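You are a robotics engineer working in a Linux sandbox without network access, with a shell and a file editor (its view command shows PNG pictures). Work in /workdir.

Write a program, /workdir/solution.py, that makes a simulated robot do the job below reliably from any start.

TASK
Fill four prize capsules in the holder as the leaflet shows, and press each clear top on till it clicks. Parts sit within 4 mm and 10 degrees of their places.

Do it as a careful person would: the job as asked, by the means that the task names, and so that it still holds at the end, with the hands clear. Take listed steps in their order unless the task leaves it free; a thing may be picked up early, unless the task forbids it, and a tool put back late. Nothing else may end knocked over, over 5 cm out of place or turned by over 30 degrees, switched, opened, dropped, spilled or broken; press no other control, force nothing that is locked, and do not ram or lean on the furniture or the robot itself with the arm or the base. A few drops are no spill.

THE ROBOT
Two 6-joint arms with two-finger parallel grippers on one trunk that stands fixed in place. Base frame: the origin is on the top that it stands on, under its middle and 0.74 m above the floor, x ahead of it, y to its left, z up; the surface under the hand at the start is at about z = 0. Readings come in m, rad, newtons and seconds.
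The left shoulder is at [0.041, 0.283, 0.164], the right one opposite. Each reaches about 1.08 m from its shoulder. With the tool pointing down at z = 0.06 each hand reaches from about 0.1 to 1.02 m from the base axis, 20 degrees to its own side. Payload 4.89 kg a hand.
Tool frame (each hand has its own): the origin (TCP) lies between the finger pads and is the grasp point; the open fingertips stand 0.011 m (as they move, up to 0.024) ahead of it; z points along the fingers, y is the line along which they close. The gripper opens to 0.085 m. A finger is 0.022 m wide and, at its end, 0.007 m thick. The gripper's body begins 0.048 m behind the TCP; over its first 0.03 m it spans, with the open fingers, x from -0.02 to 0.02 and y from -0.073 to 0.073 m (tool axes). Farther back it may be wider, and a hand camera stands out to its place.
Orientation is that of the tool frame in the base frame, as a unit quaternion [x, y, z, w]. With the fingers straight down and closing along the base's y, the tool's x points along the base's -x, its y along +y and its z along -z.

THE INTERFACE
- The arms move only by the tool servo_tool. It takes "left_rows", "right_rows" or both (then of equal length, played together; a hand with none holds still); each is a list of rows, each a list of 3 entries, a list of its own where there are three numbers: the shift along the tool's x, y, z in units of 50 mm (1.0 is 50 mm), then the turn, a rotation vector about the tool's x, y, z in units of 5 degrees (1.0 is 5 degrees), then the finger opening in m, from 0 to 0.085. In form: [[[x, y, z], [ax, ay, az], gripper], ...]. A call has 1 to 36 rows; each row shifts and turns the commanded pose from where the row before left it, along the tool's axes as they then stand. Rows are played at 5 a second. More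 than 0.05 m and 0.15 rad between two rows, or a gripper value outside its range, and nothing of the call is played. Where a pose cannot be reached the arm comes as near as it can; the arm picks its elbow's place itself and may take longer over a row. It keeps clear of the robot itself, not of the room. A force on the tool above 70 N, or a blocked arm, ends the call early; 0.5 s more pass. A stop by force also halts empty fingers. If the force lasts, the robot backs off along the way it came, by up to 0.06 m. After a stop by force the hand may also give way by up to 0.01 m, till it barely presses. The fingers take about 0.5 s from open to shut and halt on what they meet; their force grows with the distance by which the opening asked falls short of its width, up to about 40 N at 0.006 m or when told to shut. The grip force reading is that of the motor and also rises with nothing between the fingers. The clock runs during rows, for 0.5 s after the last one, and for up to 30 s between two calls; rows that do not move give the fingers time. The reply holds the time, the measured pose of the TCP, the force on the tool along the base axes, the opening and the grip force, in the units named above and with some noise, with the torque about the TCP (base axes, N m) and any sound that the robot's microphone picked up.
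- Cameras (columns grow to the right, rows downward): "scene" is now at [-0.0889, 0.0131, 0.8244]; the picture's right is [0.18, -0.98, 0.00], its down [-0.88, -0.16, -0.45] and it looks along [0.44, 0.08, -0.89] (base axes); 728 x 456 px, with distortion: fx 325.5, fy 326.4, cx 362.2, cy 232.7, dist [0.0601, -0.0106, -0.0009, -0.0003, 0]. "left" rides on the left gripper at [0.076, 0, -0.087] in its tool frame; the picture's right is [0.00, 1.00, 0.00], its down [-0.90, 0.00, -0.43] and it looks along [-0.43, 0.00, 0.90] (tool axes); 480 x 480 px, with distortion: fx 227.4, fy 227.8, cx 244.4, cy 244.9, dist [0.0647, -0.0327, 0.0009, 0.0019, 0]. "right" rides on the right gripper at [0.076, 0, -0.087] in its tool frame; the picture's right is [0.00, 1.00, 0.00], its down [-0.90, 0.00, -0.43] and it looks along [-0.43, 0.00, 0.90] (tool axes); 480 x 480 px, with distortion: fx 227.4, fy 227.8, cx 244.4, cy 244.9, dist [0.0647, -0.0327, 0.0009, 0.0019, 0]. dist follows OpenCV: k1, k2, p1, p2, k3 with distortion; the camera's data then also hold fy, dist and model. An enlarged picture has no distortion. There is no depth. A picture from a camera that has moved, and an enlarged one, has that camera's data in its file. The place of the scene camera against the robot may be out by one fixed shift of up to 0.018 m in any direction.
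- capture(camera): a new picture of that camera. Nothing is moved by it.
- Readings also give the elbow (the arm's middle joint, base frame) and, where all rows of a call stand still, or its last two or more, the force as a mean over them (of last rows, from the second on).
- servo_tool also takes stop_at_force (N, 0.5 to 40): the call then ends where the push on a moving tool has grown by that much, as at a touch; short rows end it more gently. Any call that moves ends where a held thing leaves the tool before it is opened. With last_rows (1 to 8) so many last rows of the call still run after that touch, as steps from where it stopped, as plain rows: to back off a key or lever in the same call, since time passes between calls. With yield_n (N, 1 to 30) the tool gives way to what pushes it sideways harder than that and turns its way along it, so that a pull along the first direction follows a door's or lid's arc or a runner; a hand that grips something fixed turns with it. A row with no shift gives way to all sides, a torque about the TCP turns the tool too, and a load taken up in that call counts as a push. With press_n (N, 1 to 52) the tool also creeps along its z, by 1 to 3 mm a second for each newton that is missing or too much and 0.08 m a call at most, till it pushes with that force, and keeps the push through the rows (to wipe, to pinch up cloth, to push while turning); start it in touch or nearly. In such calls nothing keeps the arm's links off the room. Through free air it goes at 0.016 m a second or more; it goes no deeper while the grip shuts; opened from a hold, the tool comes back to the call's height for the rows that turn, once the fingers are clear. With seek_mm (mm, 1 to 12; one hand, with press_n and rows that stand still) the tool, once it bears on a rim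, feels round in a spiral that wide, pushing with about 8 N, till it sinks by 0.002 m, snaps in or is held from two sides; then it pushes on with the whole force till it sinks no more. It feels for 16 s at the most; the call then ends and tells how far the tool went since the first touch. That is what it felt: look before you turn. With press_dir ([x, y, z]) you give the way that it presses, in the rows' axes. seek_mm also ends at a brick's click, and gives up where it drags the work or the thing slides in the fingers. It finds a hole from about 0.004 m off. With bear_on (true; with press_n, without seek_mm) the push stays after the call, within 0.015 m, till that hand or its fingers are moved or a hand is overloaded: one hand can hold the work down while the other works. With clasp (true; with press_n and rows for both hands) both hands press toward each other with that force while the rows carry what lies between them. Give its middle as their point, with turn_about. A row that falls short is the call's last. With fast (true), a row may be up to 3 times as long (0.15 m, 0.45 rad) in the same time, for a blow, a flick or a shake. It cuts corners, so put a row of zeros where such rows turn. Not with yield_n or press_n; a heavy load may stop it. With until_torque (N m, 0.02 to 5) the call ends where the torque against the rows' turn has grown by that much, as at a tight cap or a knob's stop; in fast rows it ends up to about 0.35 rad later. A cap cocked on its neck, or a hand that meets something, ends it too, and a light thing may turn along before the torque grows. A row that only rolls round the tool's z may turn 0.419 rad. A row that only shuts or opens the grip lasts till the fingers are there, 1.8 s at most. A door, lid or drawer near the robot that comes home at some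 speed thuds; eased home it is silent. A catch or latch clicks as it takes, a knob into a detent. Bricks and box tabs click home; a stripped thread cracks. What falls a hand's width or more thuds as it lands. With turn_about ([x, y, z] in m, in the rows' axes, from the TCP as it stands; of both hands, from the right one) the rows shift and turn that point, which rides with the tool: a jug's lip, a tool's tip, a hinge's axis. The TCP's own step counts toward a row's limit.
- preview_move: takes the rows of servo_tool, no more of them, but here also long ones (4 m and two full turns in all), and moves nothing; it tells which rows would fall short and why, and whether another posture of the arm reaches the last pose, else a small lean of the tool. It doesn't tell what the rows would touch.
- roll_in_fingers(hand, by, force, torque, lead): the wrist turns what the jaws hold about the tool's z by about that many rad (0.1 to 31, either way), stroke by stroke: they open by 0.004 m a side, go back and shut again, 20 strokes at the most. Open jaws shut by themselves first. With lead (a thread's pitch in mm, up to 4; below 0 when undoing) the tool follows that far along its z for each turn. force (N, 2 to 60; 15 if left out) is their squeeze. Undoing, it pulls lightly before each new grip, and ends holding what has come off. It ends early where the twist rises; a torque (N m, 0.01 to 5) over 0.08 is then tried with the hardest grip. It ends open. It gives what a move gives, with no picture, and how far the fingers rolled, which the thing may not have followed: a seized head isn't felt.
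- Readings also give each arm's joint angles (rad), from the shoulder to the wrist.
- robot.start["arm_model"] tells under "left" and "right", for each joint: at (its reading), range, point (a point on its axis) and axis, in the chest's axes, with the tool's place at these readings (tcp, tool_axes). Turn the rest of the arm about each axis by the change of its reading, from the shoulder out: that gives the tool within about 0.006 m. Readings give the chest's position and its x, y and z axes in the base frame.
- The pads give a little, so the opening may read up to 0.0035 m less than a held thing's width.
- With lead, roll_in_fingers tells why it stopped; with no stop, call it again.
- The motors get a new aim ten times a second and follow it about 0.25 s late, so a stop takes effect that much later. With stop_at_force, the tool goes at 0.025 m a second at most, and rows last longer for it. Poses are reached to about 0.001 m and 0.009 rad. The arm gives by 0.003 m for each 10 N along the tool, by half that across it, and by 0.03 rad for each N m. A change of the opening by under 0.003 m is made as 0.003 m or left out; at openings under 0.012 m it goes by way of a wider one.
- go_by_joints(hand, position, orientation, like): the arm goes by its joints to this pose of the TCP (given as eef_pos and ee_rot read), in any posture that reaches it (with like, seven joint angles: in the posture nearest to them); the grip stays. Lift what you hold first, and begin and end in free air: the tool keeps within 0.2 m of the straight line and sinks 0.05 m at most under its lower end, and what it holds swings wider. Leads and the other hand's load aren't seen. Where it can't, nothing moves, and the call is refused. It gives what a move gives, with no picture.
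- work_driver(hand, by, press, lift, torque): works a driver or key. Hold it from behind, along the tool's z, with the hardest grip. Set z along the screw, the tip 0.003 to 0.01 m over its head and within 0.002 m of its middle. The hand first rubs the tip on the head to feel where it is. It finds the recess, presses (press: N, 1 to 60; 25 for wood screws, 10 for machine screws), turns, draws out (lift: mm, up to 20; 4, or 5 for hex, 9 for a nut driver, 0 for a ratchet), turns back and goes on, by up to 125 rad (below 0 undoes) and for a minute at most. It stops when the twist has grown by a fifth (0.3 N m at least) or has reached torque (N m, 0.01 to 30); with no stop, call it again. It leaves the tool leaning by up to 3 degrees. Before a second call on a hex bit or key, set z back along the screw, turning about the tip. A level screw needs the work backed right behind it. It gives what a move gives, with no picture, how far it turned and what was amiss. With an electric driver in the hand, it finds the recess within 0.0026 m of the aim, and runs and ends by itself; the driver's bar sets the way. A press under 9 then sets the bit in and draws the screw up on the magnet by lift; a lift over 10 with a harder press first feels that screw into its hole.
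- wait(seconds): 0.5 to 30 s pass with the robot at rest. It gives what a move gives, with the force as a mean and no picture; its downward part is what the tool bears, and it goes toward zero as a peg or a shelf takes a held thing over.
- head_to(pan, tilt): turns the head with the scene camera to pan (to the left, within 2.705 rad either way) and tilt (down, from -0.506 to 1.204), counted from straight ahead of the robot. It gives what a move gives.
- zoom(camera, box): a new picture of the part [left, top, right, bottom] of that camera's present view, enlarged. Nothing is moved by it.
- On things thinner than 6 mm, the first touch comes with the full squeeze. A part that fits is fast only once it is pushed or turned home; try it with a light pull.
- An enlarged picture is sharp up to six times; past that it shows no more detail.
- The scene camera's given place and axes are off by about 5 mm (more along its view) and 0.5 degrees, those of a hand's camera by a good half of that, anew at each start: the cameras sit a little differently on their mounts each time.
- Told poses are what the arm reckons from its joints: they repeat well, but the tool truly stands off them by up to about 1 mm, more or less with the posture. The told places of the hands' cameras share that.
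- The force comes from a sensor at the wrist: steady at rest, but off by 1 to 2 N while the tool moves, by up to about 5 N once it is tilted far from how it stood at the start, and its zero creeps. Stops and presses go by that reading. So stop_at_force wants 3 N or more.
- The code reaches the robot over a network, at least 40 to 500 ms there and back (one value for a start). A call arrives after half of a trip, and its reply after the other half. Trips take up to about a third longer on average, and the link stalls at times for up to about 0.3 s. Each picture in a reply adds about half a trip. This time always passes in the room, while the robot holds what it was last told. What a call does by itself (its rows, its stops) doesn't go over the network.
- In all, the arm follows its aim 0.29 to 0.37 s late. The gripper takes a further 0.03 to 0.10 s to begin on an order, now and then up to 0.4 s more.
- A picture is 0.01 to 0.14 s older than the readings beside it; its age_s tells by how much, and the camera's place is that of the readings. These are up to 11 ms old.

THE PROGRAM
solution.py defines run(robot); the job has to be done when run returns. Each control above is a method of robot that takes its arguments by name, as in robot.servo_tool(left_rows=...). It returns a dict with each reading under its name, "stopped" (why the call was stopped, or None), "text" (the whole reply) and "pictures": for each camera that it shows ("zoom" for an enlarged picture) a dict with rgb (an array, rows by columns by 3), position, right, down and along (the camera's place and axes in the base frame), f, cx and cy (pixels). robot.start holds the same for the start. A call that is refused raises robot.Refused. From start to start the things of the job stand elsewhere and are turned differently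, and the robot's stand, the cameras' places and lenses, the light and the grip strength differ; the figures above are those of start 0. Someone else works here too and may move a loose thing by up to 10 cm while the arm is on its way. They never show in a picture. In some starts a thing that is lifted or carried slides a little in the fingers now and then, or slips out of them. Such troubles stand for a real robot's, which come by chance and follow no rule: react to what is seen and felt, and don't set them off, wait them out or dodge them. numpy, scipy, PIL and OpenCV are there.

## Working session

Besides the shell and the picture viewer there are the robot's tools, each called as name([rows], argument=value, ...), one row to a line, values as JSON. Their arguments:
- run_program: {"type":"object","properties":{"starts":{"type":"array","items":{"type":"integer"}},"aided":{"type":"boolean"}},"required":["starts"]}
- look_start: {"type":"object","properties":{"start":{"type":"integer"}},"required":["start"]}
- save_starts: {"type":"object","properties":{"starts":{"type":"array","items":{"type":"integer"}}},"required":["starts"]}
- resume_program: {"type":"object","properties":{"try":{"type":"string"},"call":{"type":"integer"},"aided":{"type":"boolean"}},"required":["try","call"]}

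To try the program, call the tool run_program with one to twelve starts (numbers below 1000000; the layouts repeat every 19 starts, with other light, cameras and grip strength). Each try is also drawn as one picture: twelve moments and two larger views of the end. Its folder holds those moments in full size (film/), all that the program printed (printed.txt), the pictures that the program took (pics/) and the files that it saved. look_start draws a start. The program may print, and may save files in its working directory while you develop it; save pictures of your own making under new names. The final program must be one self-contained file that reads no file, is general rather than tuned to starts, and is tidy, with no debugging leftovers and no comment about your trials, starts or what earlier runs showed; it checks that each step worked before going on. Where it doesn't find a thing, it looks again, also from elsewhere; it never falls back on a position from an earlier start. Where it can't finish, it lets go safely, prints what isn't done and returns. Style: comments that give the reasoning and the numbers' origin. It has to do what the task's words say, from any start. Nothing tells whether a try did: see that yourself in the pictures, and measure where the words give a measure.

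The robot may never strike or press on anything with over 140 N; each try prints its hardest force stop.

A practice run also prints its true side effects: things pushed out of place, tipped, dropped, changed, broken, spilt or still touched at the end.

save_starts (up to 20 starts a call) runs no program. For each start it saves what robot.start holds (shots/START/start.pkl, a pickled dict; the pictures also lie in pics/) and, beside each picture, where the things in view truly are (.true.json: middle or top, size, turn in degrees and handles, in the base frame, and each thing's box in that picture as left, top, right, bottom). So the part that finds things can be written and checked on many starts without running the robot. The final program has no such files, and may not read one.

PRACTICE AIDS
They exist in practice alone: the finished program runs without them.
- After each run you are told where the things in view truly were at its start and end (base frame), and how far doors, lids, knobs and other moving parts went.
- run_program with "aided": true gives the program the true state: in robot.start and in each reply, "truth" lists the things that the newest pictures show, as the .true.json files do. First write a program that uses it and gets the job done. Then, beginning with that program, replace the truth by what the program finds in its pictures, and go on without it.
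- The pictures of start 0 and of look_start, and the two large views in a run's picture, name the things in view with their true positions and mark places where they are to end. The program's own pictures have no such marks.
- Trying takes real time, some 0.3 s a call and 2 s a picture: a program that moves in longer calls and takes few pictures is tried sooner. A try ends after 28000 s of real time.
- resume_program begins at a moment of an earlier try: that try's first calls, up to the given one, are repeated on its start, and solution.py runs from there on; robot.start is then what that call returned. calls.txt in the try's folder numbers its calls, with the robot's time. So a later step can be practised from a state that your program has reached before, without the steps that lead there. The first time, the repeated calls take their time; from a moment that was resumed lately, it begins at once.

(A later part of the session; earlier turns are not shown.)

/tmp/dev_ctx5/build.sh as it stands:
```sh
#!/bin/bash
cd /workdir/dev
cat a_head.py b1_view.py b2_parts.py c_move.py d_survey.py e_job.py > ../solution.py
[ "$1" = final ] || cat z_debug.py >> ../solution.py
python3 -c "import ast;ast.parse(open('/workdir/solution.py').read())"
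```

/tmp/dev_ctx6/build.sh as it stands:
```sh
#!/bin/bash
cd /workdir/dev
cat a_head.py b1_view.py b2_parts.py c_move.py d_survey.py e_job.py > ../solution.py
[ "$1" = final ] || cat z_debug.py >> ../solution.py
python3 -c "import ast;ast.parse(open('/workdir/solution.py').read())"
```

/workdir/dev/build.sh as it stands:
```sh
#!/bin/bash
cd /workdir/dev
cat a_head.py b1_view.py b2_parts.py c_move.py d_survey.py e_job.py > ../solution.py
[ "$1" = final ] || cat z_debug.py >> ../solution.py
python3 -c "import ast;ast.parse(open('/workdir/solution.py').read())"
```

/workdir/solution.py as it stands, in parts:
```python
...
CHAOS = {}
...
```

```bash
cd /workdir; dev/build.sh final; awk 'length>120{print FILENAME": "FNR": "length}' solution.py; wc solution.py; python3 -m pyflakes solution.py 2>&1 | head; python3 -m pycodestyle --max-line-length=120 solution.py 2>&1 | head; cat dev/b1_view.py
```

```text
 1878 12377 99689 solution.py
python3.13: No module named pyflakes
python3.13: No module named pycodestyle

# ------------------------------------------------------------------ pictures

# Hue in degrees, as (middle, half width), once the camera's colour cast is taken out.
HUES = {'yellow': (48, 14), 'green': (125, 35), 'blue': (210, 22), 'pink': (333, 13),
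        'heart': (357, 13), 'star': (25, 13), 'flower': (277, 25)}
WAYS = heading(np.arange(60) * np.pi / 30)[:, :2]


def ramp(values, low, high):
    return np.clip((values - low) / (high - low), 0, 1)


def blurred(image, sigma):
    return cv2.GaussianBlur(image, (0, 0), sigma)


def sampled(image, pixels):
    pixels = pixels.astype(np.float32)
    return cv2.remap(image, pixels[..., 0], pixels[..., 1], cv2.INTER_LINEAR,
                     borderMode=cv2.BORDER_REPLICATE)


def saturation(image):
    """The 0.08 keeps the grain of nearly black places from counting as colour."""
    return np.ptp(image, axis=2) / (image.max(2) + 0.08)


def likeness(image, colour):
    """From 0 to 1: how well each pixel shows one of the parts' colours."""
    middle, half = HUES[colour]
    off = abs(wrapped(cv2.cvtColor(image, cv2.COLOR_RGB2HSV)[..., 0] - middle, 360))
    return ramp(off, half + 3, half - 3) * ramp(saturation(image), 0.15, 0.35)


class View:
    """A hand camera's picture, with the camera's place corrected for its mount."""

    def __init__(self, picture, hand):
        self.picture, self.rgb = picture, picture['rgb']
        self.hand, self.pose = hand, hand.pose
        self.told_axes = Rotation.from_matrix(
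            np.column_stack([picture[key] for key in ('right', 'down', 'along')])).as_matrix()
        self.use_mount(hand.mount)

    def use_mount(self, mount):
        self.place = self.picture['position'] + self.told_axes @ mount[:3]
        self.axes = self.told_axes @ cv2.Rodrigues(mount[3:])[0]
        return self

    def image(self):
        """RGB in which the grey table has no colour and a brightness of about 0.7."""
        return (self.rgb * (0.7 / self.hand.grey)).astype(np.float32)

    def pixels(self, points):
        lens = self.picture
        local = (points - self.place) @ self.axes
        flat = local[..., :2] / np.maximum(local[..., 2:], 1e-3)
        if 'dist' in lens:
            k1, k2, p1, p2, _ = lens['dist']
            x, y = flat[..., 0], flat[..., 1]
            r2 = np.minimum(x * x + y * y, 2.5)     # the lens model folds back beyond the corners
            flat = flat * (1 + k1 * r2 + k2 * r2 * r2)[..., None] + np.stack(
                [2 * p1 * x * y + p2 * (r2 + 2 * x * x), 2 * p2 * x * y + p1 * (r2 + 2 * y * y)], -1)
        return flat * [lens['f'], lens.get('fy', lens['f'])] + [lens['cx'], lens['cy']]

    def on_level(self, pixel, height):
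        """Where the ray through a pixel of an enlargement meets that height."""
        lens = self.picture
        ray = self.axes @ np.r_[(pixel - [lens['cx'], lens['cy']]) / lens['f'], 1.0]
        return self.place + ray * (height - self.place[2]) / ray[2]

    def scale(self, point):
        """Pixels to the metre at that point."""
        return self.picture['f'] / ((point - self.place) @ self.axes[:, 2])

    def inside(self, pixels, margin=2):
        return ((pixels > margin) & (pixels < np.array(self.rgb.shape[1::-1]) - 1 - margin)).all(-1)


def turned_body(*profile):
    """Points of a round body from its profile of (radius, height)."""
    spokes = heading(np.arange(120) * np.pi / 60)
    return np.vstack([radius * spokes + height * UP for radius, height in profile])


def edges_near(image, sign, pixels, reach):
    """Offsets along WAYS to the strongest edge within reach, and whether there is one.

    With sign 1 the image must grow outward, with -1 fall; with 0 any change counts.
    """
    steps = np.linspace(-reach, reach, 2 * int(max(reach, 3)) + 1)
    strip = sampled(image, pixels[:, None] + steps[:, None] * WAYS[:, None])
    slope = np.gradient(strip.reshape(len(WAYS), len(steps), -1), steps, axis=1)
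    strength = sign * slope[..., 0] if sign else length(slope)
    best = strength.argmax(1)
    inner = best.clip(1, len(steps) - 2)
    before, peak, after = (strength[np.arange(len(WAYS)), inner + k] for k in (-1, 0, 1))
    between = (before - after) / np.minimum(2 * (before - 2 * peak + after), -1e-9)
    within = ((pixels > 2) & (pixels < np.array(image.shape[1::-1]) - 3)).all(1)
    found = within & (best == inner) & (peak > 0.2 * np.percentile(peak, 75))
    return steps[inner] + between.clip(-1, 1) * (steps[1] - steps[0]), found


def fit_outlines(outlines, guess, spread, reaches):
    """Fits values so that convex outlines fall on edges of the pictures.

    An outline is (image, sign, points, project), and project(values, points) gives pixels.
    In each round the outermost points are matched with edges within reach.  The spread says
    how far the guess is trusted.  Returns the values and the share of the outlines that fits.
    """
    values, spread = np.array(guess, float), np.array(spread, float)
    for reach in reaches:
        marks = []
        for image, sign, points, project in outlines:
            pixels = project(values, points)
            rim = (pixels @ WAYS.T).argmax(0)
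            offset, found = edges_near(image, sign, pixels[rim], reach)
            marks.append((project, points[rim][found], WAYS[found],
                          ((pixels[rim] * WAYS).sum(1) + offset)[found]))

        def misses(trial):
            return np.concatenate([(project(trial, points) * ways).sum(1) - edge
                                   for project, points, ways, edge in marks])
        for _ in range(4):
            miss = misses(values)
            slopes = np.column_stack([misses(values + 0.01 * step) - miss for step in np.diag(spread)]) / 0.01
            weighted = slopes.T / (1 + (miss / max(1.0, reach / 5)) ** 2)
            # Neighbouring edges err alike, so some thirty of them count as one against the guess.
            values = values - spread * np.linalg.solve(weighted @ slopes + 30 * np.eye(len(values)),
                                                       weighted @ miss + 30 * (values - guess) / spread)
    return values, (abs(misses(values)) < 1.5).sum() / (len(WAYS) * len(outlines))


# ------------------------------------------------------------------ the holder

def on_holder(holder, points):
    return points @ about_z(holder[2]).T + [holder[0], holder[1], 0.0]


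def ring_middle(holder, colour):
    return on_holder(holder, np.r_[RINGS[colour], PLATE_TOP])


def off_plate(holder, points):
    """The level distance from the holder's plate; below 0 over it."""
    return to_box((points[..., :2] - holder[:2]) @ about_z(holder[2])[:2, :2], 0.0, PLATE_HALF)


def fit_holder(views, holder):
    """Finds the camera's mount and the holder's place together from several sides.

    A mount error turns with the wrist and the holder does not, which tells the two apart.
    """
    hole = turned_body((RING_INSIDE, PLATE_TOP))
    wall = turned_body((RING_OUTSIDE, PLATE_TOP), (RING_OUTSIDE, RING_TOP))
    outlines = []
    for view in views:
        def project(values, points, view=view):
            return view.use_mount(values[3:]).pixels(on_holder(values, points))
        image = blurred(saturation(view.image()), 0.8)
        for place in RINGS.values():
            outlines += [(image, 1, hole + np.r_[place, 0], project),
                         (image, -1, wall + np.r_[place, 0], project)]
    # The spreads are the mounts' stated errors: about 3 mm and 0.3 degrees.
    values, share = fit_outlines(outlines, np.r_[holder, np.zeros(6)],
                                 [0.02, 0.02, 0.1] + [0.003] * 3 + [0.005] * 3, (24, 12, 5, 3))
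    return values[:3], values[3:], share
```

```bash
cd /workdir; cat dev/c_move.py
```

```text
# ------------------------------------------------------------------ the arms and their room
# A pose is [x, y, z, yaw, pitch]: the TCP, the turn of the hand about the vertical (not
# wrapped, so that it tells how far the wrist is wound) and its lean about the closing line.

ARM_BASE = np.array([0.06, 0.42, 0.164])    # the left shoulder's hub, from arm_model
CAMERA_PLACE = np.array([0.076, 0.0, -0.087])
CAMERA_AXES = np.array([[0.0, -0.902, -0.4315], [1.0, 0.0, 0.0], [0.0, -0.4315, 0.902]])


def tool_axes(poses):
    """The tool's x, y and z as columns, for one pose or many."""
    yaw, pitch = poses[..., 3], poses[..., 4, None]
    ahead = heading(yaw)
    return np.stack([np.sin(pitch) * UP - np.cos(pitch) * ahead, heading(yaw + np.pi / 2),
                     -np.cos(pitch) * UP - np.sin(pitch) * ahead], -1)


def pose_with(local, point, yaw, pitch=0.0):
    """The pose that puts a point of the tool frame on a point of the room."""
    pose = np.array([0.0, 0.0, 0.0, yaw, pitch])
    pose[:3] = point - tool_axes(pose) @ local
    return pose


def backed(pose, distance):
    """The pose drawn back along the fingers."""
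    return np.concatenate([pose[..., :3] - distance * tool_axes(pose)[..., 2], pose[..., 3:]], -1)


def raised(pose, height):
    return pose + [0.0, 0.0, height, 0.0, 0.0]


def fingertip(gap):
    """How far the fingertips stand ahead of the TCP: they swing on links of 57 mm."""
    return np.sqrt(0.057 ** 2 - (gap / 2 - 0.0052) ** 2) - 0.0321


def arm_links(side, poses):
    """The links as capsules (end, end, radius), and the room in rad to the joints' limits.

    Lengths and limits are those of arm_model, in the elbow-up posture that the arms keep.
    The right arm is worked out as the left one's mirror image.
    """
    poses = poses * [1, side, 1, side, 1]
    tcp, axes = poses[:, :3], tool_axes(poses)
    fingers = axes[:, :, 2]
    wrist = tcp - 0.242 * fingers - ARM_BASE
    radius = length(wrist[:, :2])
    swing = np.arctan2(wrist[:, 1], wrist[:, 0]) + np.arcsin(np.minimum(1, 0.134 / radius))
    out, across = heading(swing), heading(swing + np.pi / 2)
    hinge = np.cross(fingers, across)
    hinge /= length(hinge)[:, None]
    target = wrist - 0.1 * hinge
    reach, rise = (target * out).sum(1), target[:, 2]
    bend = np.arccos(np.clip((reach ** 2 + rise ** 2 - 0.425 ** 2 - 0.392 ** 2)
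                             / (2 * 0.425 * 0.392), -1, 1))
    lift = np.arctan2(reach, rise) - np.arctan2(0.392 * np.sin(bend), 0.425 + 0.392 * np.cos(bend))
    nod = lift + bend + np.pi / 2 - np.arctan2((hinge * out).sum(1), hinge[:, 2])
    roll = np.arctan2(-(axes[:, :, 1] * hinge).sum(1), -(axes[:, :, 0] * hinge).sum(1))
    roll = poses[:, 3] - swing + wrapped(roll - poses[:, 3] + swing)
    slack = np.min([2.862 - bend, bend - 0.3, lift + 1.65, 4.76 - nod, 3.054 - abs(roll),
                    2.0 - abs(swing), 10 * (radius - 0.145)], 0)
    hub = ARM_BASE + 0 * out
    elbow = hub + 0.425 * (np.sin(lift)[:, None] * out + np.cos(lift)[:, None] * UP)
    knee = hub + target
    links = {'base': (hub * [1, 1, 0], hub + 0.02 * UP, 0.06),
             'shoulder': (hub - 0.038 * across, hub - 0.158 * across, 0.06),
             'upper arm': (hub - 0.138 * across, elbow - 0.138 * across, 0.05),
             'elbow': (elbow - 0.027 * across, elbow - 0.147 * across, 0.055),
             'forearm': (elbow - 0.007 * across, knee + 0.127 * across, 0.038),
             'wrist 1': (knee + 0.147 * across, knee + 0.007 * across, 0.04),
             'wrist 2': (knee - 0.01 * hinge, knee + 0.11 * hinge, 0.04),
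             'wrist 3': (hub + wrist - 0.02 * fingers, tcp - 0.11 * fingers, 0.04)}
    mirror = np.array([1, side, 1])
    return {name: (a * mirror, b * mirror, r) for name, (a, b, r) in links.items()}, slack


def hand_balls(gap):
    """The hand as balls [x, y, z, radius] of the tool frame: (fingers, all the rest)."""
    tip = fingertip(gap)
    fingers, body = [], [[0.08, 0, -0.097, 0.024], [0.055, 0, -0.115, 0.012],
                         [-0.04, 0, -0.095, 0.02], [0, 0, -0.11, 0.04]]
    for s in (-1, 1):
        # A finger is 22 mm wide, 7 mm thick at its end and 13 mm from 6 mm up.
        fingers += [[x, s * (gap / 2 + y), tip - back, 0.004] for x in (-0.008, 0, 0.008)
                    for y, back in ((0.004, 0.004), (0.010, 0.010), (0.010, 0.020), (0.010, 0.030))]
        body += [[0, s * (gap / 2 + 0.019), tip - 0.048, 0.016], [0, s * (gap / 4 + 0.04), -0.05, 0.016],
                 [0, s * 0.056, -0.075, 0.016], [0, s * 0.022, -0.07, 0.026]]
    return np.array(fingers), np.array(body)


def load_balls(thing):
    """A held thing as a wreath of balls that are as thick as it is."""
    half = thing.model.depth(np.eye(3))
    middles = thing.place + (thing.model.radius + 0.002 - half) * heading(np.arange(8) * np.pi / 4) @ thing.axes.T
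    return np.column_stack([middles, np.full(8, half)])


def to_capsule(points, a, b, radius):
    a, along = np.atleast_2d(a)[:, None], np.atleast_2d(b - a)[:, None]
    share = np.clip(((points - a) * along).sum(-1) / (along * along).sum(-1), 0, 1)
    return length(points - a - share[..., None] * along) - radius


def to_post(points, place, radius, top):
    aside, above = length(points[..., :2] - place[:2]) - radius, points[..., 2] - top
    return np.where((aside > 0) & (above > 0), np.hypot(aside, above), np.maximum(aside, above))


def to_pole(points):
    """The leaning pole of the camera mast between the arms."""
    return to_capsule(points, 0.1 * UP, np.array([-0.14, 0, 0.75]), 0.02)


def to_mast(points):
    return np.min([to_pole(points), to_post(points, np.zeros(2), 0.05, 0.042),
                   to_box(points, [-0.0175, 0, 0.0965], [0.0925, 0.027, 0.0085])], 0)


def between(start, end, step, turn):
    """Poses on the straight way, the end included, at most that step and turn apart."""
    count = np.ceil(max(length(end[:3] - start[:3]) / step, abs(end[3:] - start[3:]).sum() / turn, 1))
    return np.linspace(start, end, int(count) + 1)[1:]


class Hand:
    """One arm with its gripper and camera."""

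    def __init__(self, robot, name, table):
        self.robot, self.name, self.table = robot, name, table
        self.side = 1 if name == 'left' else -1
        # Out to the side, so that even this arm's shoulder is turned out of the other's way.
        self.parking = np.array([0.3, self.side * 0.6, 0.33, 0.0, 0.0])
        self.mount = np.zeros(6)    # how the camera truly sits against its told place
        self.grey = None            # the table's colour in this camera
        self.holder = None          # [x, y, yaw] as this arm finds it; the arms differ by 1 mm
        self.load = None            # the thing that is held
        self.failed = []            # poses that did not work, and are not tried again
        self.pose = np.zeros(5)
        self.aim = np.eye(3)        # the commanded tool axes
        self.take(robot.start)
        self.opening = min(self.gap, 0.085)

    def take(self, reply):
        """Notes the readings, and counts further rows from where the tool really is."""
        def read(key):
            return reply[f'{self.name}_{key}']
        self.place = np.array(read('eef_pos'))
        self.axes = Rotation.from_quat(read('ee_rot')).as_matrix()
        self.gap, self.squeeze = read('finger_gap'), read('grip_force')
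        self.table.clicks += any('snap' in line or 'click' in line
                                 for line in reply['text'].splitlines() if line.startswith('heard'))
        self.pose = np.r_[self.place, self.pose[3:]]
        # Turns are reached to 0.009 rad; beyond that the arm has fallen short of its aim.
        if Rotation.from_matrix(self.aim.T @ self.axes).magnitude() > 0.015:
            joints = read('joint angles')
            wound = self.side * (joints[6] - joints[0])
            yaw = np.arctan2(-self.axes[0, 1], self.axes[1, 1])
            self.pose[3:] = wound + wrapped(yaw - wound), np.arctan2(self.axes[2, 0], -self.axes[2, 2])
            self.aim = self.axes

    def holds(self):
        """Whether the fingers are pressing on something that keeps them apart."""
        return self.gap > self.opening + 0.001 and self.squeeze > 5

    def at(self, pose):
        return length((self.pose - pose) / [0.005, 0.005, 0.005, 0.03, 0.03]) < 1

    def rows(self, poses, step, turn):
        """Rows that lead straight through the poses, each with the pose that it makes for."""
        rows, place, axes = [], self.place, self.aim
        for start, end in zip([self.pose, *poses], poses):
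            for pose in between(start, end, step, turn):
                spin = Rotation.from_matrix(axes.T @ tool_axes(pose)).as_rotvec()
                parts = 1 + int(length(spin) / (turn + 0.015))
                rows += [([((pose[:3] - place) @ axes * (part == 0) / 0.05).tolist(),
                           (np.degrees(spin) / parts / 5).tolist(), self.opening], pose) for part in range(parts)]
                place, axes = pose[:3], tool_axes(pose)
        return rows

    def play(self, *poses, gap=None, step=0.04, still=2, **options):
        """Goes straight through the poses and settles.  Returns why it stopped early, or None."""
        self.opening = float(self.opening if gap is None else np.clip(gap, 0.0, 0.085))
        rows = self.rows(poses, step, 0.13) + [([[0, 0, 0], [0, 0, 0], self.opening], None)] * still
        for first in range(0, len(rows), 36):
            batch = rows[first:first + 36]
            reply = self.robot.servo_tool(**{f'{self.name}_rows': [row for row, _ in batch]}, **options)
            for pose in [pose for _, pose in batch if pose is not None][-1:]:
                self.pose, self.aim = pose, tool_axes(pose)
            self.take(reply)
            if reply['stopped']:
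                break
        return reply['stopped']

    def set_gap(self, gap):
        self.play(gap=gap, still=4)

    def room(self, poses, gap, ignore=None):
        """For each pose, the room that is left beyond the safety margins; below 0 it is blocked."""
        poses = np.atleast_2d(poses)
        links, slack = arm_links(self.side, poses)
        fingers, body = hand_balls(gap)
        balls = np.vstack([body, fingers] + ([] if self.load is None else [load_balls(self.load)]))
        hand = poses[:, None, :3] + np.einsum('nij,kj->nki', tool_axes(poses), balls[:, :3])
        hand_radius = balls[:, 3]
        arm = np.concatenate([np.linspace(*links[name][:2], 5, axis=1)
                              for name in ('wrist 1', 'wrist 2', 'wrist 3', 'forearm')], 1)
        both = np.concatenate([hand, arm], 1)
        radius = np.r_[hand_radius, np.full(arm.shape[1], 0.04)]
        spans = [self.table.to_fixtures(both) - radius - 0.006,
                 self.table.to_things(hand, ignore) - hand_radius - 0.0015,
                 hand[:, :len(body), 2] - body[:, 3] - 0.008,
                 self.table.to_things(arm) - 0.04 - 0.01,
                 arm[..., 2] - 0.04 - 0.035,        # over any loose part, should one have been moved
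                 to_mast(both) - radius - 0.012]
        # The controller keeps about 0.04 from the robot's own links, and the fingers 0.03 from the arm's foot.
        spans += [to_pole(both) - radius - 0.04, to_capsule(hand, *links['forearm']) - hand_radius - 0.04]
        spans += [to_pole(np.linspace(*links[name][:2], 6, axis=1)) - links[name][2] - 0.04
                  for name in ('upper arm', 'elbow')]
        margin = np.repeat([0.04, 0.03, 0.04], [len(body), len(balls) - len(body), arm.shape[1]])
        spans += [(to_capsule(both, *links[name]) - radius - margin)[:, :-5]
                  for name in ('base', 'shoulder', 'upper arm')]
        other = self.table.hands[self.side > 0]
        spans += [to_capsule(both, *link) - radius - 0.045
                  for link in arm_links(other.side, other.parking[None])[0].values()]
        return np.min([span.min(1) for span in spans] + [0.1 * (slack - 0.08)], 0)

    def choice(self, poses, gap, ignore=None):
        """A cost for each pose: small if it is roomy and untried, and endless if it is blocked."""
        room = self.room(poses, gap, ignore)
        cost = np.where(room < 0, np.inf, 2 * ramp(room, 0.006, 0.0))
        for pose in self.failed:
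            cost += 10 * (length((poses - pose) / [0.03, 0.03, 0.07, 0.3, 0.2]) < 1)
        return cost

    def clear(self, way, gap):
        """Whether the straight legs of a way are free; leaving a tight spot is allowed."""
        for start, end in zip([self.pose, *way], way):
            room = self.room(np.vstack([start, between(start, end, 0.008, 0.1)]), gap)
            if room.min() < min(0.0, room[0] - 0.001) or (end is not way[-1] and room[-1] < -0.002):
                return False
        return True

    def ways_to(self, goal):
        """Ways to the goal, the best first: straight, over a lift, or by way of open spots."""
        start = self.pose
        if self.load is not None:
            for route in self.table.routes(start[:2], goal[:2]):
                shares = np.cumsum(length(np.diff(route, axis=0)) + 1e-6)
                way = [np.r_[spot, start[2:] + (goal[2:] - start[2:]) * share / shares[-1]]
                       for spot, share in zip(route[1:], shares)]
                yield way
                yield [raised(pose, 0.022) for pose in [start] + way] + [goal]
        yield [goal]
        for height in (0.085, 0.12, 0.17):
            yield [raised(pose, max(0.0, height - pose[2])) for pose in (start, goal)] + [goal]
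        for height, x, y in itertools.product((0.13, 0.25), (0.28, 0.36, 0.2), (0.12, 0.25, 0.0, 0.38)):
            spot = np.array([x, self.side * y, height])
            yield [np.r_[spot, (start[3:] + goal[3:]) / 2], goal]
            for back in (0.0, 0.04):
                yield [backed(start, back), np.r_[spot, start[3:]], np.r_[spot, start[3], 0.0],
                       np.r_[spot, goal[3], 0.0], np.r_[spot, goal[3:]], backed(goal, back), goal]

    def travel(self, goal, gap=None):
        """Goes to a pose in free air by a way that the controller accepts; gently with a load."""
        if gap is not None and gap < self.gap - 0.035:
            self.set_gap(gap)       # the goal may have no room for the fingers as wide as they are
        widest = max(self.gap, gap or 0.0)
        free = (way for way in self.ways_to(goal) if self.clear(way, widest))
        for way in itertools.islice(free, 8):
            rows = [row for row, _ in self.rows(way, 0.3, 0.6)]
            if 'fall short' not in self.robot.preview_move(**{f'{self.name}_rows': rows})['text']:
                stopped = self.play(*way, gap=gap, step=0.04 if self.load is None else 0.025)
                if not stopped and not self.at(goal):
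                    stopped = self.play(goal, still=4)      # after a long way the arm may lag
                if self.load is not None and not self.holds():
                    raise Trouble(f'the {called(self.load.kind)} slipped out of the fingers')
                if not stopped and self.at(goal):
                    return
                break
        self.failed.append(goal)
        raise Trouble(f'the {self.name} hand cannot get to {np.round(goal, 2)}')

    def land(self, goal):
        """Goes straight to the goal, feeling for obstacles.  Returns how far short it ended.

        The arm ignores steps under about 1 mm, so the last 6 mm are one fresh step,
        counted from the measured pose; that lands within about 0.5 mm.
        """
        back = self.place - goal[:3]
        short = np.r_[goal[:3] + 0.006 * back / length(back), goal[3:]]
        for _ in range(3):
            if self.play(short, step=0.004, stop_at_force=5) or self.play(goal, step=0.002, stop_at_force=5):
                break
            if length(self.place[:2] - goal[:2]) < 0.0008:
                break
        return length(self.place - goal[:3])

    def withdraw(self, distance):
        self.play(backed(self.pose, distance), step=0.015)

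    def park(self):
        if length(self.place - self.parking[:3]) > 0.02:
            self.travel(self.parking)

    def look(self, point=None, radius=None):
        """A picture: the whole view, or an enlargement of that radius round a point."""
        if point is None:
            return View(self.robot.capture(camera=self.name)['pictures'][self.name], self)
        lens = dict(self.robot.start['pictures'][self.name], position=self.place + self.axes @ CAMERA_PLACE)
        lens.update(zip(('right', 'down', 'along'), (self.axes @ CAMERA_AXES).T))
        whole = View(lens, self)
        pixels = whole.pixels(point + radius * np.vstack([whole.axes.T[:2], -whole.axes.T[:2]]))
        # A box of a sixth of the picture gives all the sharpness there is.
        size = np.array(whole.rgb.shape[1::-1])
        half = np.clip(np.ptp(pixels, axis=0).max() / 2, size.min() / 12, size.min() / 2)
        middle = np.clip(pixels.mean(0), half, size - half)
        box = np.r_[middle - half, middle + half].round().astype(int).tolist()
        return View(self.robot.zoom(camera=self.name, box=box)['pictures']['zoom'], self)
```

```bash
cd /workdir; dev/build.sh final; cp solution.py tmp/final_v1.py; md5sum solution.py; grep -c "DEV\|CHAOS\|truth" solution.py
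```

```text
7fc48e1d65f488a6d9f2bf3a8a64b51f  solution.py
0
```

run_program(starts=[200,201,202,203,204,205,206,207,208,209,210,211])

```text
start 200: the program ran to its end; ended at 794 s after 434 calls; force stops 0; side effects: none; picture: runs/066_start200/film.png
truly, at the start (base frame, m): capsule cup middle [0.196, 0.06, 0.014], turned 178.0 degrees; dice prize middle [0.184, 0.187, 0.009], turned 4.0 degrees; capsule cup middle [0.394, -0.153, 0.014], turned 163.0 degrees; heart prize middle [0.318, -0.26, 0.008], turned 104.0 degrees; capsule cup middle [0.292, 0.243, 0.014], turned -7.0 degrees; flower prize middle [0.087, 0.213, 0.008], turned -26.0 degrees; capsule cup middle [0.322, 0.136, 0.014], turned -41.0 degrees; star prize middle [0.261, -0.272, 0.008], turned 31.0 degrees; capsule top middle [0.132, -0.146, 0.014], turned -171.0 degrees; capsule top middle [0.295, -0.408, 0.014], turned 158.0 degrees; capsule top middle [0.414, -0.023, 0.014], turned -69.0 degrees; capsule top middle [0.463, -0.345, 0.014], turned 80.0 degrees; leaflet middle [0.584, -0.074, 0.133], turned -88.0 degrees; twine reel middle [0.62, -0.53, 0.03], turned -100.0 degrees
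truly, at the end (base frame, m): capsule cup middle [0.248, -0.007, 0.022], turned 178.0 degrees; dice prize middle [0.249, -0.009, 0.021], turned -90.0 degrees; capsule cup middle [0.248, -0.092, 0.022], turned 163.0 degrees; heart prize middle [0.247, -0.091, 0.02], turned -88.0 degrees; capsule cup middle [0.332, -0.008, 0.022], turned -7.0 degrees; flower prize middle [0.333, -0.007, 0.02], turned -91.0 degrees; capsule cup middle [0.332, -0.092, 0.022], turned -40.0 degrees; star prize middle [0.333, -0.092, 0.02], turned -90.0 degrees; capsule top middle [0.332, -0.092, 0.044], turned -171.0 degrees; capsule top middle [0.248, -0.092, 0.044], turned 157.0 degrees; capsule top middle [0.332, -0.008, 0.044], turned -69.0 degrees; capsule top middle [0.248, -0.007, 0.044], turned 99.0 degrees; case cover middle [0.392, 0.638, 0.058], turned -90.0 degrees; twine reel middle [0.61, 0.54, 0.03], turned -140.0 degrees; twine reel middle [0.62, -0.53, 0.03], turned -100.0 degrees
All four capsules are filled and closed.

start 201: the program ran to its end; ended at 761 s after 470 calls; force stops 0; side effects: none; picture: runs/066_start201/film.png
truly, at the start (base frame, m): capsule cup middle [0.307, 0.253, 0.014], turned -103.0 degrees; dice prize middle [0.423, 0.107, 0.009], turned -139.0 degrees; capsule cup middle [0.213, 0.374, 0.014], turned -99.0 degrees; heart prize middle [0.43, 0.0, 0.008], turned -42.0 degrees; capsule cup middle [0.413, 0.388, 0.014], turned 30.0 degrees; flower prize middle [0.406, 0.258, 0.008], turned 28.0 degrees; capsule cup middle [0.398, 0.167, 0.014], turned 2.0 degrees; star prize middle [0.202, 0.243, 0.008], turned 28.0 degrees; capsule top middle [0.344, -0.178, 0.014], turned -138.0 degrees; capsule top middle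 [0.507, -0.101, 0.014], turned 80.0 degrees; capsule top middle [0.086, 0.078, 0.014], turned -80.0 degrees; capsule top middle [0.281, -0.058, 0.014], turned 84.0 degrees; leaflet middle [0.577, 0.189, 0.133], turned -92.0 degrees; twine reel middle [0.62, -0.38, 0.03], turned -100.0 degrees; twine reel middle [0.62, 0.58, 0.03], turned 180.0 degrees; twine reel middle [0.61, 0.69, 0.03], turned -140.0 degrees
truly, at the end (base frame, m): capsule cup middle [0.248, 0.142, 0.022], turned -103.0 degrees; dice prize middle [0.247, 0.142, 0.021], turned -90.0 degrees; capsule cup middle [0.248, 0.058, 0.022], turned -97.0 degrees; heart prize middle [0.248, 0.057, 0.02], turned -88.0 degrees; capsule cup middle [0.333, 0.142, 0.022], turned 31.0 degrees; flower prize middle [0.333, 0.142, 0.02], turned -90.0 degrees; capsule cup middle [0.333, 0.058, 0.022], turned 1.0 degrees; star prize middle [0.334, 0.059, 0.02], turned 89.0 degrees; capsule top middle [0.333, 0.058, 0.044], turned -138.0 degrees; capsule top middle [0.248, 0.058, 0.044], turned 81.0 degrees; capsule top middle [0.248, 0.142, 0.044], turned -80.0 degrees; capsule top middle [0.333, 0.142, 0.044], turned 84.0 degrees; case cover middle [0.392, 0.788, 0.058], turned -90.0 degrees; twine reel middle [0.62, 0.58, 0.03], turned 180.0 degrees; large flower middle [0.19, -0.89, 0.018], turned -39.0 degrees; twine reel middle [0.61, 0.69, 0.03], turned -140.0 degrees
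Trying again: the yellow cup is not where it was seen.
Trying again: the star slipped out of the fingers.
All four capsules are filled and closed.

start 202: the program ran to its end; ended at 660 s after 420 calls; force stops 0; side effects: none; picture: runs/066_start202/film.png
truly, at the start (base frame, m): dice prize middle [0.387, 0.122, 0.009], turned 38.0 degrees; capsule cup middle [0.401, 0.038, 0.014], turned 5.0 degrees; capsule top middle [0.348, -0.16, 0.014], turned 128.0 degrees; capsule top middle [0.367, -0.383, 0.014], turned -94.0 degrees; capsule top middle [0.349, -0.268, 0.014], turned -35.0 degrees; leaflet middle [0.586, -0.013, 0.133], turned -89.0 degrees; twine reel middle [0.62, -0.48, 0.03], turned -100.0 degrees
truly, at the end (base frame, m): capsule cup middle [0.248, 0.042, 0.022], turned -72.0 degrees; dice prize middle [0.247, 0.042, 0.021], turned -91.0 degrees; capsule cup middle [0.248, -0.042, 0.022], turned -52.0 degrees; heart prize middle [0.247, -0.043, 0.02], turned -92.0 degrees; capsule cup middle [0.332, 0.042, 0.022], turned 52.0 degrees; capsule cup middle [0.332, -0.042, 0.022], turned -5.0 degrees; capsule top middle [0.332, -0.042, 0.044], turned 68.0 degrees; capsule top middle [0.248, -0.042, 0.044], turned -94.0 degrees; capsule top middle [0.332, 0.042, 0.044], turned -53.0 degrees; twine reel middle [0.61, 0.59, 0.03], turned -140.0 degrees
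Trying again: the die is not where it was seen.
All four capsules are filled and closed.

start 203: the program ran to its end; ended at 719 s after 450 calls; force stops 0; side effects: none; picture: runs/066_start203/film.png
truly, at the start (base frame, m): capsule cup middle [0.422, 0.245, 0.014], turned 154.0 degrees; dice prize middle [0.348, 0.39, 0.009], turned 9.0 degrees; heart prize middle [0.463, -0.206, 0.008], turned 16.0 degrees; capsule cup middle [0.418, 0.14, 0.014], turned -82.0 degrees; flower prize middle [0.44, 0.44, 0.008], turned -9.0 degrees; star prize middle [0.178, 0.179, 0.008], turned -74.0 degrees; capsule top middle [0.144, -0.071, 0.014], turned -132.0 degrees; capsule top middle [0.218, -0.23, 0.014], turned 60.0 degrees; capsule top middle [0.405, -0.021, 0.014], turned 8.0 degrees; capsule top middle [0.113, 0.064, 0.014], turned -81.0 degrees; leaflet middle [0.583, 0.094, 0.133], turned -90.0 degrees; twine reel middle [0.62, 0.58, 0.03], turned 180.0 degrees; twine reel middle [0.62, -0.38, 0.03], turned -100.0 degrees; twine reel middle [0.61, 0.69, 0.03], turned -140.0 degrees
truly, at the end (base frame, m): capsule cup middle [0.248, 0.141, 0.022], turned 153.0 degrees; dice prize middle [0.249, 0.142, 0.021], turned -90.0 degrees; capsule cup middle [0.248, 0.057, 0.022], turned 26.0 degrees; heart prize middle [0.248, 0.058, 0.02], turned -88.0 degrees; capsule cup middle [0.332, 0.142, 0.022], turned -82.0 degrees; flower prize middle [0.332, 0.142, 0.02], turned -91.0 degrees; capsule cup middle [0.332, 0.058, 0.022], turned 84.0 degrees; star prize middle [0.333, 0.058, 0.02], turned -90.0 degrees; capsule top middle [0.248, 0.141, 0.044], turned -131.0 degrees; capsule top middle [0.248, 0.057, 0.044], turned 20.0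 degrees; capsule top middle [0.332, 0.142, 0.044], turned 8.0 degrees; capsule top middle [0.332, 0.058, 0.044], turned -80.0 degrees; case cover middle [0.392, 0.788, 0.058], turned -90.0 degrees; twine reel middle [0.62, 0.58, 0.03], turned 180.0 degrees; large flower middle [0.19, -0.89, 0.018], turned -39.0 degrees; twine reel middle [0.61, 0.69, 0.03], turned -140.0 degrees
All four capsules are filled and closed.

start 204: the program ran to its end; ended at 1037 s after 600 calls; force stops 0; side effects: none; picture: runs/066_start204/film.png
truly, at the start (base frame, m): capsule cup middle [0.229, -0.165, 0.014], turned 164.0 degrees; dice prize middle [0.288, 0.309, 0.009], turned 101.0 degrees; capsule cup middle [0.142, 0.292, 0.014], turned -2.0 degrees; heart prize middle [0.408, 0.002, 0.008], turned 173.0 degrees; capsule cup middle [0.403, 0.166, 0.014], turned -75.0 degrees; flower prize middle [0.234, 0.164, 0.008], turned -167.0 degrees; capsule cup middle [0.466, 0.287, 0.014], turned -47.0 degrees; star prize middle [0.149, -0.328, 0.008], turned -92.0 degrees; capsule top middle [0.135, -0.054, 0.014], turned -34.0 degrees; capsule top middle [0.377, -0.111, 0.014], turned 145.0 degrees; capsule top middle [0.341, -0.232, 0.014], turned 22.0 degrees; capsule top middle [0.43, -0.349, 0.014], turned 122.0 degrees; leaflet middle [0.591, -0.002, 0.133], turned -90.0 degrees; twine reel middle [0.62, 0.48, 0.03], turned -180.0 degrees; twine reel middle [0.62, -0.48, 0.03], turned -100.0 degrees
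truly, at the end (base frame, m): capsule cup middle [0.248, 0.042, 0.022], turned 165.0 degrees; dice prize middle [0.247, 0.042, 0.021], turned -90.0 degrees; capsule cup middle [0.248, -0.042, 0.022], turned -14.0 degrees; heart prize middle [0.247, -0.041, 0.02], turned -91.0 degrees; capsule cup middle [0.332, 0.042, 0.022], turned -76.0 degrees; flower prize middle [0.334, 0.042, 0.02], turned -90.0 degrees; capsule cup middle [0.332, -0.042, 0.022], turned -46.0 degrees; star prize middle [0.333, -0.043, 0.02], turned -89.0 degrees; capsule top middle [0.248, 0.042, 0.044], turned -33.0 degrees; capsule top middle [0.332, 0.042, 0.044], turned 145.0 degrees; capsule top middle [0.332, -0.042, 0.044], turned 22.0 degrees; capsule top middle [0.248, -0.042, 0.044], turned 122.0 degrees; case cover middle [0.392, 0.688, 0.058], turned -90.0 degrees; twine reel middle [0.61, 0.59, 0.03], turned -140.0 degrees
Trying again: the fingers missed the blue cup.
Trying again: the fingers missed the blue cup.
Trying again: the right hand cannot get to [ 0.33 -0.05  0.09 -2.36  0.55].
All four capsules are filled and closed.

start 205: the program ran to its end; ended at 716 s after 470 calls; force stops 0; side effects: none; picture: runs/066_start205/film.png
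truly, at the start (base frame, m): capsule cup middle [0.278, 0.195, 0.014], turned 25.0 degrees; dice prize middle [0.409, -0.025, 0.009], turned -41.0 degrees; capsule cup middle [0.052, 0.1, 0.014], turned 180.0 degrees; heart prize middle [0.253, -0.393, 0.008], turned 87.0 degrees; capsule cup middle [0.371, 0.269, 0.014], turned 40.0 degrees; flower prize middle [0.279, 0.048, 0.008], turned -152.0 degrees; capsule cup middle [0.1, 0.254, 0.014], turned -147.0 degrees; star prize middle [0.426, -0.374, 0.008], turned 69.0 degrees; capsule top middle [0.173, -0.2, 0.014], turned -152.0 degrees; capsule top middle [0.123, -0.112, 0.014], turned 106.0 degrees; capsule top middle [0.289, -0.295, 0.014], turned -127.0 degrees; capsule top middle [0.368, -0.134, 0.014], turned 14.0 degrees; twine reel middle [0.57, -0.53, 0.03], turned -100.0 degrees; leaflet middle [0.534, -0.05, 0.133], turned -90.0 degrees; twine reel middle [0.57, 0.43, 0.03], turned 180.0 degrees
truly, at the end (base frame, m): capsule cup middle [0.197, -0.008, 0.022], turned 24.0 degrees; dice prize middle [0.198, -0.008, 0.021], turned -90.0 degrees; capsule cup middle [0.198, -0.092, 0.022], turned 160.0 degrees; heart prize middle [0.198, -0.092, 0.02], turned -88.0 degrees; capsule cup middle [0.282, -0.008, 0.022], turned 39.0 degrees; flower prize middle [0.283, -0.008, 0.02], turned -91.0 degrees; capsule cup middle [0.282, -0.093, 0.022], turned -148.0 degrees; star prize middle [0.283, -0.091, 0.02], turned -90.0 degrees; capsule top middle [0.282, -0.093, 0.044], turned -142.0 degrees; capsule top middle [0.197, -0.008, 0.044], turned 126.0 degrees; capsule top middle [0.198, -0.092, 0.044], turned -137.0 degrees; capsule top middle [0.282, -0.008, 0.044], turned 14.0 degrees; case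 cover middle [0.342, 0.638, 0.058], turned -90.0 degrees; twine reel middle [0.57, -0.53, 0.03], turned -100.0 degrees; twine reel middle [0.57, 0.43, 0.03], turned 180.0 degrees; taper insert middle [0.325, 0.9, 0.008], turned -90.0 degrees
Trying again: the fingers missed the heart.
All four capsules are filled and closed.

start 206: the program ran to its end; ended at 745 s after 487 calls; force stops 0; side effects: none; picture: runs/066_start206/film.png
truly, at the start (base frame, m): capsule cup middle [0.31, 0.29, 0.014], turned 133.0 degrees; dice prize middle [0.305, 0.033, 0.009], turned 4.0 degrees; capsule cup middle [0.414, 0.062, 0.014], turned -64.0 degrees; heart prize middle [0.365, -0.217, 0.008], turned 8.0 degrees; capsule cup middle [0.197, 0.141, 0.014], turned 157.0 degrees; flower prize middle [0.296, 0.216, 0.008], turned 71.0 degrees; capsule cup middle [0.106, 0.004, 0.014], turned -172.0 degrees; star prize middle [0.208, -0.485, 0.008], turned 134.0 degrees; capsule top middle [0.403, -0.134, 0.014], turned -52.0 degrees; capsule top middle [0.258, -0.215, 0.014], turned -120.0 degrees; capsule top middle [0.356, -0.47, 0.014], turned 167.0 degrees; leaflet middle [0.585, -0.116, 0.133], turned -89.0 degrees; twine reel middle [0.62, 0.38, 0.03], turned -180.0 degrees; twine reel middle [0.62, -0.58, 0.03], turned -100.0 degrees
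truly, at the end (base frame, m): capsule cup middle [0.248, -0.058, 0.022], turned 133.0 degrees; dice prize middle [0.249, -0.057, 0.021], turned -90.0 degrees; capsule cup middle [0.248, -0.142, 0.022], turned -55.0 degrees; heart prize middle [0.248, -0.142, 0.02], turned -90.0 degrees; capsule cup middle [0.332, -0.058, 0.022], turned 158.0 degrees; flower prize middle [0.333, -0.058, 0.02], turned -90.0 degrees; capsule cup middle [0.332, -0.142, 0.022], turned -172.0 degrees; star prize middle [0.334, -0.142, 0.02], turned -89.0 degrees; capsule top middle [0.332, -0.058, 0.044], turned -52.0 degrees; capsule top middle [0.332, -0.142, 0.044], turned -120.0 degrees; capsule top middle [0.248, -0.142, 0.044], turned 167.0 degrees; capsule top middle [0.248, -0.058, 0.044], turned 171.0 degrees; case cover middle [0.392, 0.588, 0.058], turned -90.0 degrees; drip board middle [0.251, 0.61, 0.003], turned -90.0 degrees; taper case middle [0.257, 0.85, 0.007], turned -90.0 degrees; taper insert middle [0.375, 0.85, 0.008], turned -90.0 degrees
All four capsules are filled and closed.

start 207: the program ran to its end; ended at 922 s after 547 calls; force stops 0; side effects: none; picture: runs/066_start207/film.png
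truly, at the start (base frame, m): capsule cup middle [0.149, 0.22, 0.014], turned -150.0 degrees; dice prize middle [0.407, 0.32, 0.009], turned 14.0 degrees; capsule cup middle [0.285, 0.215, 0.014], turned 95.0 degrees; heart prize middle [0.215, -0.036, 0.008], turned -130.0 degrees; capsule cup middle [0.368, 0.22, 0.014], turned 156.0 degrees; flower prize middle [0.422, 0.125, 0.008], turned -23.0 degrees; star prize middle [0.389, -0.063, 0.008], turned 77.0 degrees; capsule top middle [0.092, -0.019, 0.014], turned -21.0 degrees; capsule top middle [0.114, -0.131, 0.014], turned 37.0 degrees; capsule top middle [0.321, -0.021, 0.014], turned 179.0 degrees; capsule top middle [0.404, -0.164, 0.014], turned -154.0 degrees; leaflet middle [0.582, 0.084, 0.133], turned -90.0 degrees; twine reel middle [0.62, 0.58, 0.03], turned -180.0 degrees; twine reel middle [0.61, 0.69, 0.03], turned -140.0 degrees; case cover middle [0.392, 0.788, 0.058], turned -90.0 degrees
truly, at the end (base frame, m): capsule cup middle [0.249, 0.142, 0.022], turned -150.0 degrees; dice prize middle [0.247, 0.142, 0.021], turned -91.0 degrees; capsule cup middle [0.248, 0.058, 0.022], turned 95.0 degrees; heart prize middle [0.248, 0.058, 0.02], turned -91.0 degrees; capsule cup middle [0.332, 0.142, 0.022], turned 157.0 degrees; flower prize middle [0.333, 0.14, 0.02], turned -89.0 degrees; capsule cup middle [0.331, 0.058, 0.022], turned 30.0 degrees; star prize middle [0.332, 0.058, 0.02], turned -88.0 degrees; capsule top middle [0.249, 0.142, 0.044], turned -21.0 degrees; capsule top middle [0.248, 0.058, 0.044], turned 38.0 degrees; capsule top middle [0.332, 0.142, 0.044], turned 179.0 degrees; capsule top middle [0.331, 0.058, 0.044], turned -153.0 degrees; case cover middle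 [0.392, 0.788, 0.058], turned -90.0 degrees; drip board middle [0.251, 0.81, 0.003], turned -90.0 degrees; twine reel middle [0.62, 0.58, 0.03], turned -180.0 degrees; large flower middle [0.19, -0.89, 0.018], turned -39.0 degrees
All four capsules are filled and closed.

start 208: the program ran to its end; ended at 970 s after 494 calls; force stops 0; side effects: none; picture: runs/066_start208/film.png
truly, at the start (base frame, m): capsule cup middle [0.144, 0.022, 0.014], turned -95.0 degrees; capsule cup middle [0.361, 0.165, 0.014], turned 156.0 degrees; heart prize middle [0.119, -0.076, 0.008], turned -27.0 degrees; capsule cup middle [0.423, 0.059, 0.014], turned -163.0 degrees; flower prize middle [0.293, 0.351, 0.008], turned -129.0 degrees; capsule cup middle [0.46, 0.361, 0.014], turned -99.0 degrees; star prize middle [0.357, -0.303, 0.008], turned 60.0 degrees; capsule top middle [0.274, -0.355, 0.014], turned 43.0 degrees; capsule top middle [0.151, -0.215, 0.014], turned -135.0 degrees; capsule top middle [0.405, -0.107, 0.014], turned -137.0 degrees; capsule top middle [0.226, -0.069, 0.014], turned 16.0 degrees; leaflet middle [0.581, 0.053, 0.133], turned -91.0 degrees; twine reel middle [0.62, 0.53, 0.03], turned 180.0 degrees; twine reel middle [0.62, -0.43, 0.03], turned -100.0 degrees; twine reel middle [0.61, 0.64, 0.03], turned -140.0 degrees
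truly, at the end (base frame, m): capsule cup middle [0.248, 0.092, 0.022], turned -94.0 degrees; dice prize middle [0.249, 0.092, 0.021], turned -89.0 degrees; capsule cup middle [0.248, 0.008, 0.022], turned 154.0 degrees; heart prize middle [0.248, 0.009, 0.02], turned -93.0 degrees; capsule cup middle [0.332, 0.092, 0.022], turned -162.0 degrees; flower prize middle [0.334, 0.093, 0.02], turned -90.0 degrees; capsule cup middle [0.332, 0.008, 0.022], turned -99.0 degrees; star prize middle [0.332, 0.007, 0.02], turned -90.0 degrees; capsule top middle [0.248, 0.008, 0.044], turned 44.0 degrees; capsule top middle [0.248, 0.092, 0.044], turned -135.0 degrees; capsule top middle [0.332, 0.008, 0.044], turned -138.0 degrees; capsule top middle [0.332, 0.092, 0.044], turned 15.0 degrees; case cover middle [0.392, 0.738, 0.058], turned -90.0 degrees; twine reel middle [0.61, 0.64, 0.03], turned -140.0 degrees
All four capsules are filled and closed.

start 209: the program ran to its end; ended at 801 s after 463 calls; force stops 0; side effects: none; picture: runs/066_start209/film.png
truly, at the start (base frame, m): capsule cup middle [0.014, 0.16, 0.014], turned 38.0 degrees; dice prize middle [0.258, 0.254, 0.009], turned 103.0 degrees; capsule cup middle [0.251, 0.148, 0.014], turned -159.0 degrees; heart prize middle [0.346, -0.197, 0.008], turned 144.0 degrees; capsule cup middle [0.326, 0.294, 0.014], turned -175.0 degrees; flower prize middle [0.159, 0.264, 0.008], turned 149.0 degrees; capsule cup middle [0.368, 0.214, 0.014], turned -165.0 degrees; star prize middle [0.296, -0.173, 0.008], turned 168.0 degrees; capsule top middle [0.363, 0.094, 0.014], turned 176.0 degrees; capsule top middle [0.149, -0.266, 0.014], turned -32.0 degrees; capsule top middle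 [0.216, -0.165, 0.014], turned 127.0 degrees; capsule top middle [0.285, -0.273, 0.014], turned 176.0 degrees; leaflet middle [0.525, 0.01, 0.133], turned -91.0 degrees; twine reel middle [0.57, -0.48, 0.03], turned -100.0 degrees; twine reel middle [0.57, 0.48, 0.03], turned -180.0 degrees
truly, at the end (base frame, m): capsule cup middle [0.198, 0.042, 0.022], turned 43.0 degrees; dice prize middle [0.199, 0.043, 0.021], turned -91.0 degrees; capsule cup middle [0.198, -0.042, 0.022], turned -169.0 degrees; heart prize middle [0.197, -0.04, 0.02], turned -89.0 degrees; capsule cup middle [0.282, 0.042, 0.022], turned -174.0 degrees; flower prize middle [0.284, 0.042, 0.02], turned -90.0 degrees; capsule cup middle [0.282, -0.042, 0.022], turned -166.0 degrees; star prize middle [0.284, -0.04, 0.02], turned -89.0 degrees; capsule top middle [0.282, 0.042, 0.044], turned 176.0 degrees; capsule top middle [0.198, 0.042, 0.044], turned -32.0 degrees; capsule top middle [0.282, -0.042, 0.044], turned 127.0 degrees; capsule top middle [0.198, -0.042, 0.044], turned -174.0 degrees; case cover middle [0.342, 0.688, 0.058], turned -90.0 degrees; twine reel middle [0.56, 0.59, 0.03], turned -140.0 degrees; twine reel middle [0.57, 0.48, 0.03], turned -180.0 degrees; twine reel middle [0.57, -0.48, 0.03], turned -100.0 degrees
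All four capsules are filled and closed.

start 210: the program ran to its end; ended at 718 s after 430 calls; force stops 0; side effects: none; picture: runs/066_start210/film.png
truly, at the start (base frame, m): capsule cup middle [0.408, 0.008, 0.014], turned 20.0 degrees; dice prize middle [0.251, 0.13, 0.009], turned 166.0 degrees; capsule cup middle [0.292, 0.227, 0.014], turned -166.0 degrees; heart prize middle [0.237, -0.171, 0.008], turned -74.0 degrees; capsule cup middle [0.398, -0.123, 0.014], turned -33.0 degrees; flower prize middle [0.168, -0.006, 0.008], turned 58.0 degrees; capsule cup middle [0.267, 0.071, 0.014], turned -169.0 degrees; star prize middle [0.305, -0.227, 0.008], turned -124.0 degrees; capsule top middle [0.148, 0.089, 0.014], turned 81.0 degrees; capsule top middle [0.07, -0.166, 0.014], turned 121.0 degrees; capsule top middle [0.24, -0.26, 0.014], turned -114.0 degrees; capsule top middle [0.382, -0.293, 0.014], turned 42.0 degrees; leaflet middle [0.584, -0.082, 0.133], turned -92.0 degrees; twine reel middle [0.62, -0.53, 0.03], turned -100.0 degrees; twine reel middle [0.62, 0.43, 0.03], turned -180.0 degrees
truly, at the end (base frame, m): capsule cup middle [0.248, -0.008, 0.022], turned 20.0 degrees; dice prize middle [0.248, -0.009, 0.021], turned -90.0 degrees; capsule cup middle [0.248, -0.092, 0.022], turned -167.0 degrees; heart prize middle [0.248, -0.092, 0.02], turned -91.0 degrees; capsule cup middle [0.332, -0.008, 0.022], turned -35.0 degrees; flower prize middle [0.333, -0.007, 0.02], turned -90.0 degrees; capsule cup middle [0.332, -0.092, 0.022], turned -169.0 degrees; star prize middle [0.334, -0.092, 0.02], turned -90.0 degrees; capsule top middle [0.332, -0.008, 0.044], turned 81.0 degrees; capsule top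 middle [0.248, -0.008, 0.044], turned 121.0 degrees; capsule top middle [0.332, -0.092, 0.044], turned -114.0 degrees; capsule top middle [0.248, -0.092, 0.044], turned 42.0 degrees; case cover middle [0.392, 0.638, 0.058], turned -90.0 degrees; twine reel middle [0.61, 0.54, 0.03], turned -140.0 degrees; twine reel middle [0.62, -0.53, 0.03], turned -100.0 degrees
All four capsules are filled and closed.

start 211: the program ran to its end; ended at 1116 s after 640 calls; force stops 0; side effects: none; picture: runs/066_start211/film.png
truly, at the start (base frame, m): capsule cup middle [0.216, 0.116, 0.014], turned -112.0 degrees; dice prize middle [0.053, -0.076, 0.009], turned -115.0 degrees; capsule cup middle [0.133, 0.248, 0.014], turned 101.0 degrees; heart prize middle [0.206, -0.266, 0.008], turned -17.0 degrees; capsule cup middle [0.304, 0.184, 0.014], turned 59.0 degrees; flower prize middle [0.149, 0.132, 0.008], turned 51.0 degrees; capsule cup middle [0.337, 0.331, 0.014], turned -172.0 degrees; star prize middle [0.254, -0.1, 0.008], turned 29.0 degrees; capsule top middle [0.384, -0.311, 0.014], turned 148.0 degrees; capsule top middle [0.052, -0.132, 0.014], turned -99.0 degrees; capsule top middle [0.311, -0.2, 0.014], turned 53.0 degrees; capsule top middle [0.059, -0.226, 0.014], turned -125.0 degrees; leaflet middle [0.485, 0.017, 0.133], turned -88.0 degrees; twine reel middle [0.52, 0.48, 0.03], turned -180.0 degrees; twine reel middle [0.51, 0.59, 0.03], turned -140.0 degrees; twine reel middle [0.52, -0.48, 0.03], turned -100.0 degrees
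truly, at the end (base frame, m): capsule cup middle [0.148, 0.042, 0.022], turned -80.0 degrees; dice prize middle [0.147, 0.043, 0.021], turned -89.0 degrees; capsule cup middle [0.148, -0.041, 0.022], turned 113.0 degrees; heart prize middle [0.149, -0.042, 0.02], turned -89.0 degrees; capsule cup middle [0.231, 0.042, 0.022], turned 60.0 degrees; flower prize middle [0.234, 0.043, 0.02], turned -90.0 degrees; capsule cup middle [0.232, -0.042, 0.022], turned -171.0 degrees; star prize middle [0.232, -0.042, 0.02], turned -89.0 degrees; capsule top middle [0.148, -0.041, 0.044], turned 179.0 degrees; capsule top middle [0.231, 0.042, 0.044], turned -59.0 degrees; capsule top middle [0.232, -0.042, 0.044], turned 53.0 degrees; capsule top middle [0.148, 0.042, 0.044], turned -146.0 degrees; case cover middle [0.292, 0.688, 0.058], turned -90.0 degrees; twine reel middle [0.51, 0.59, 0.03], turned -140.0 degrees; twine reel middle [0.52, -0.48, 0.03], turned -100.0 degrees
All four capsules are filled and closed.
```

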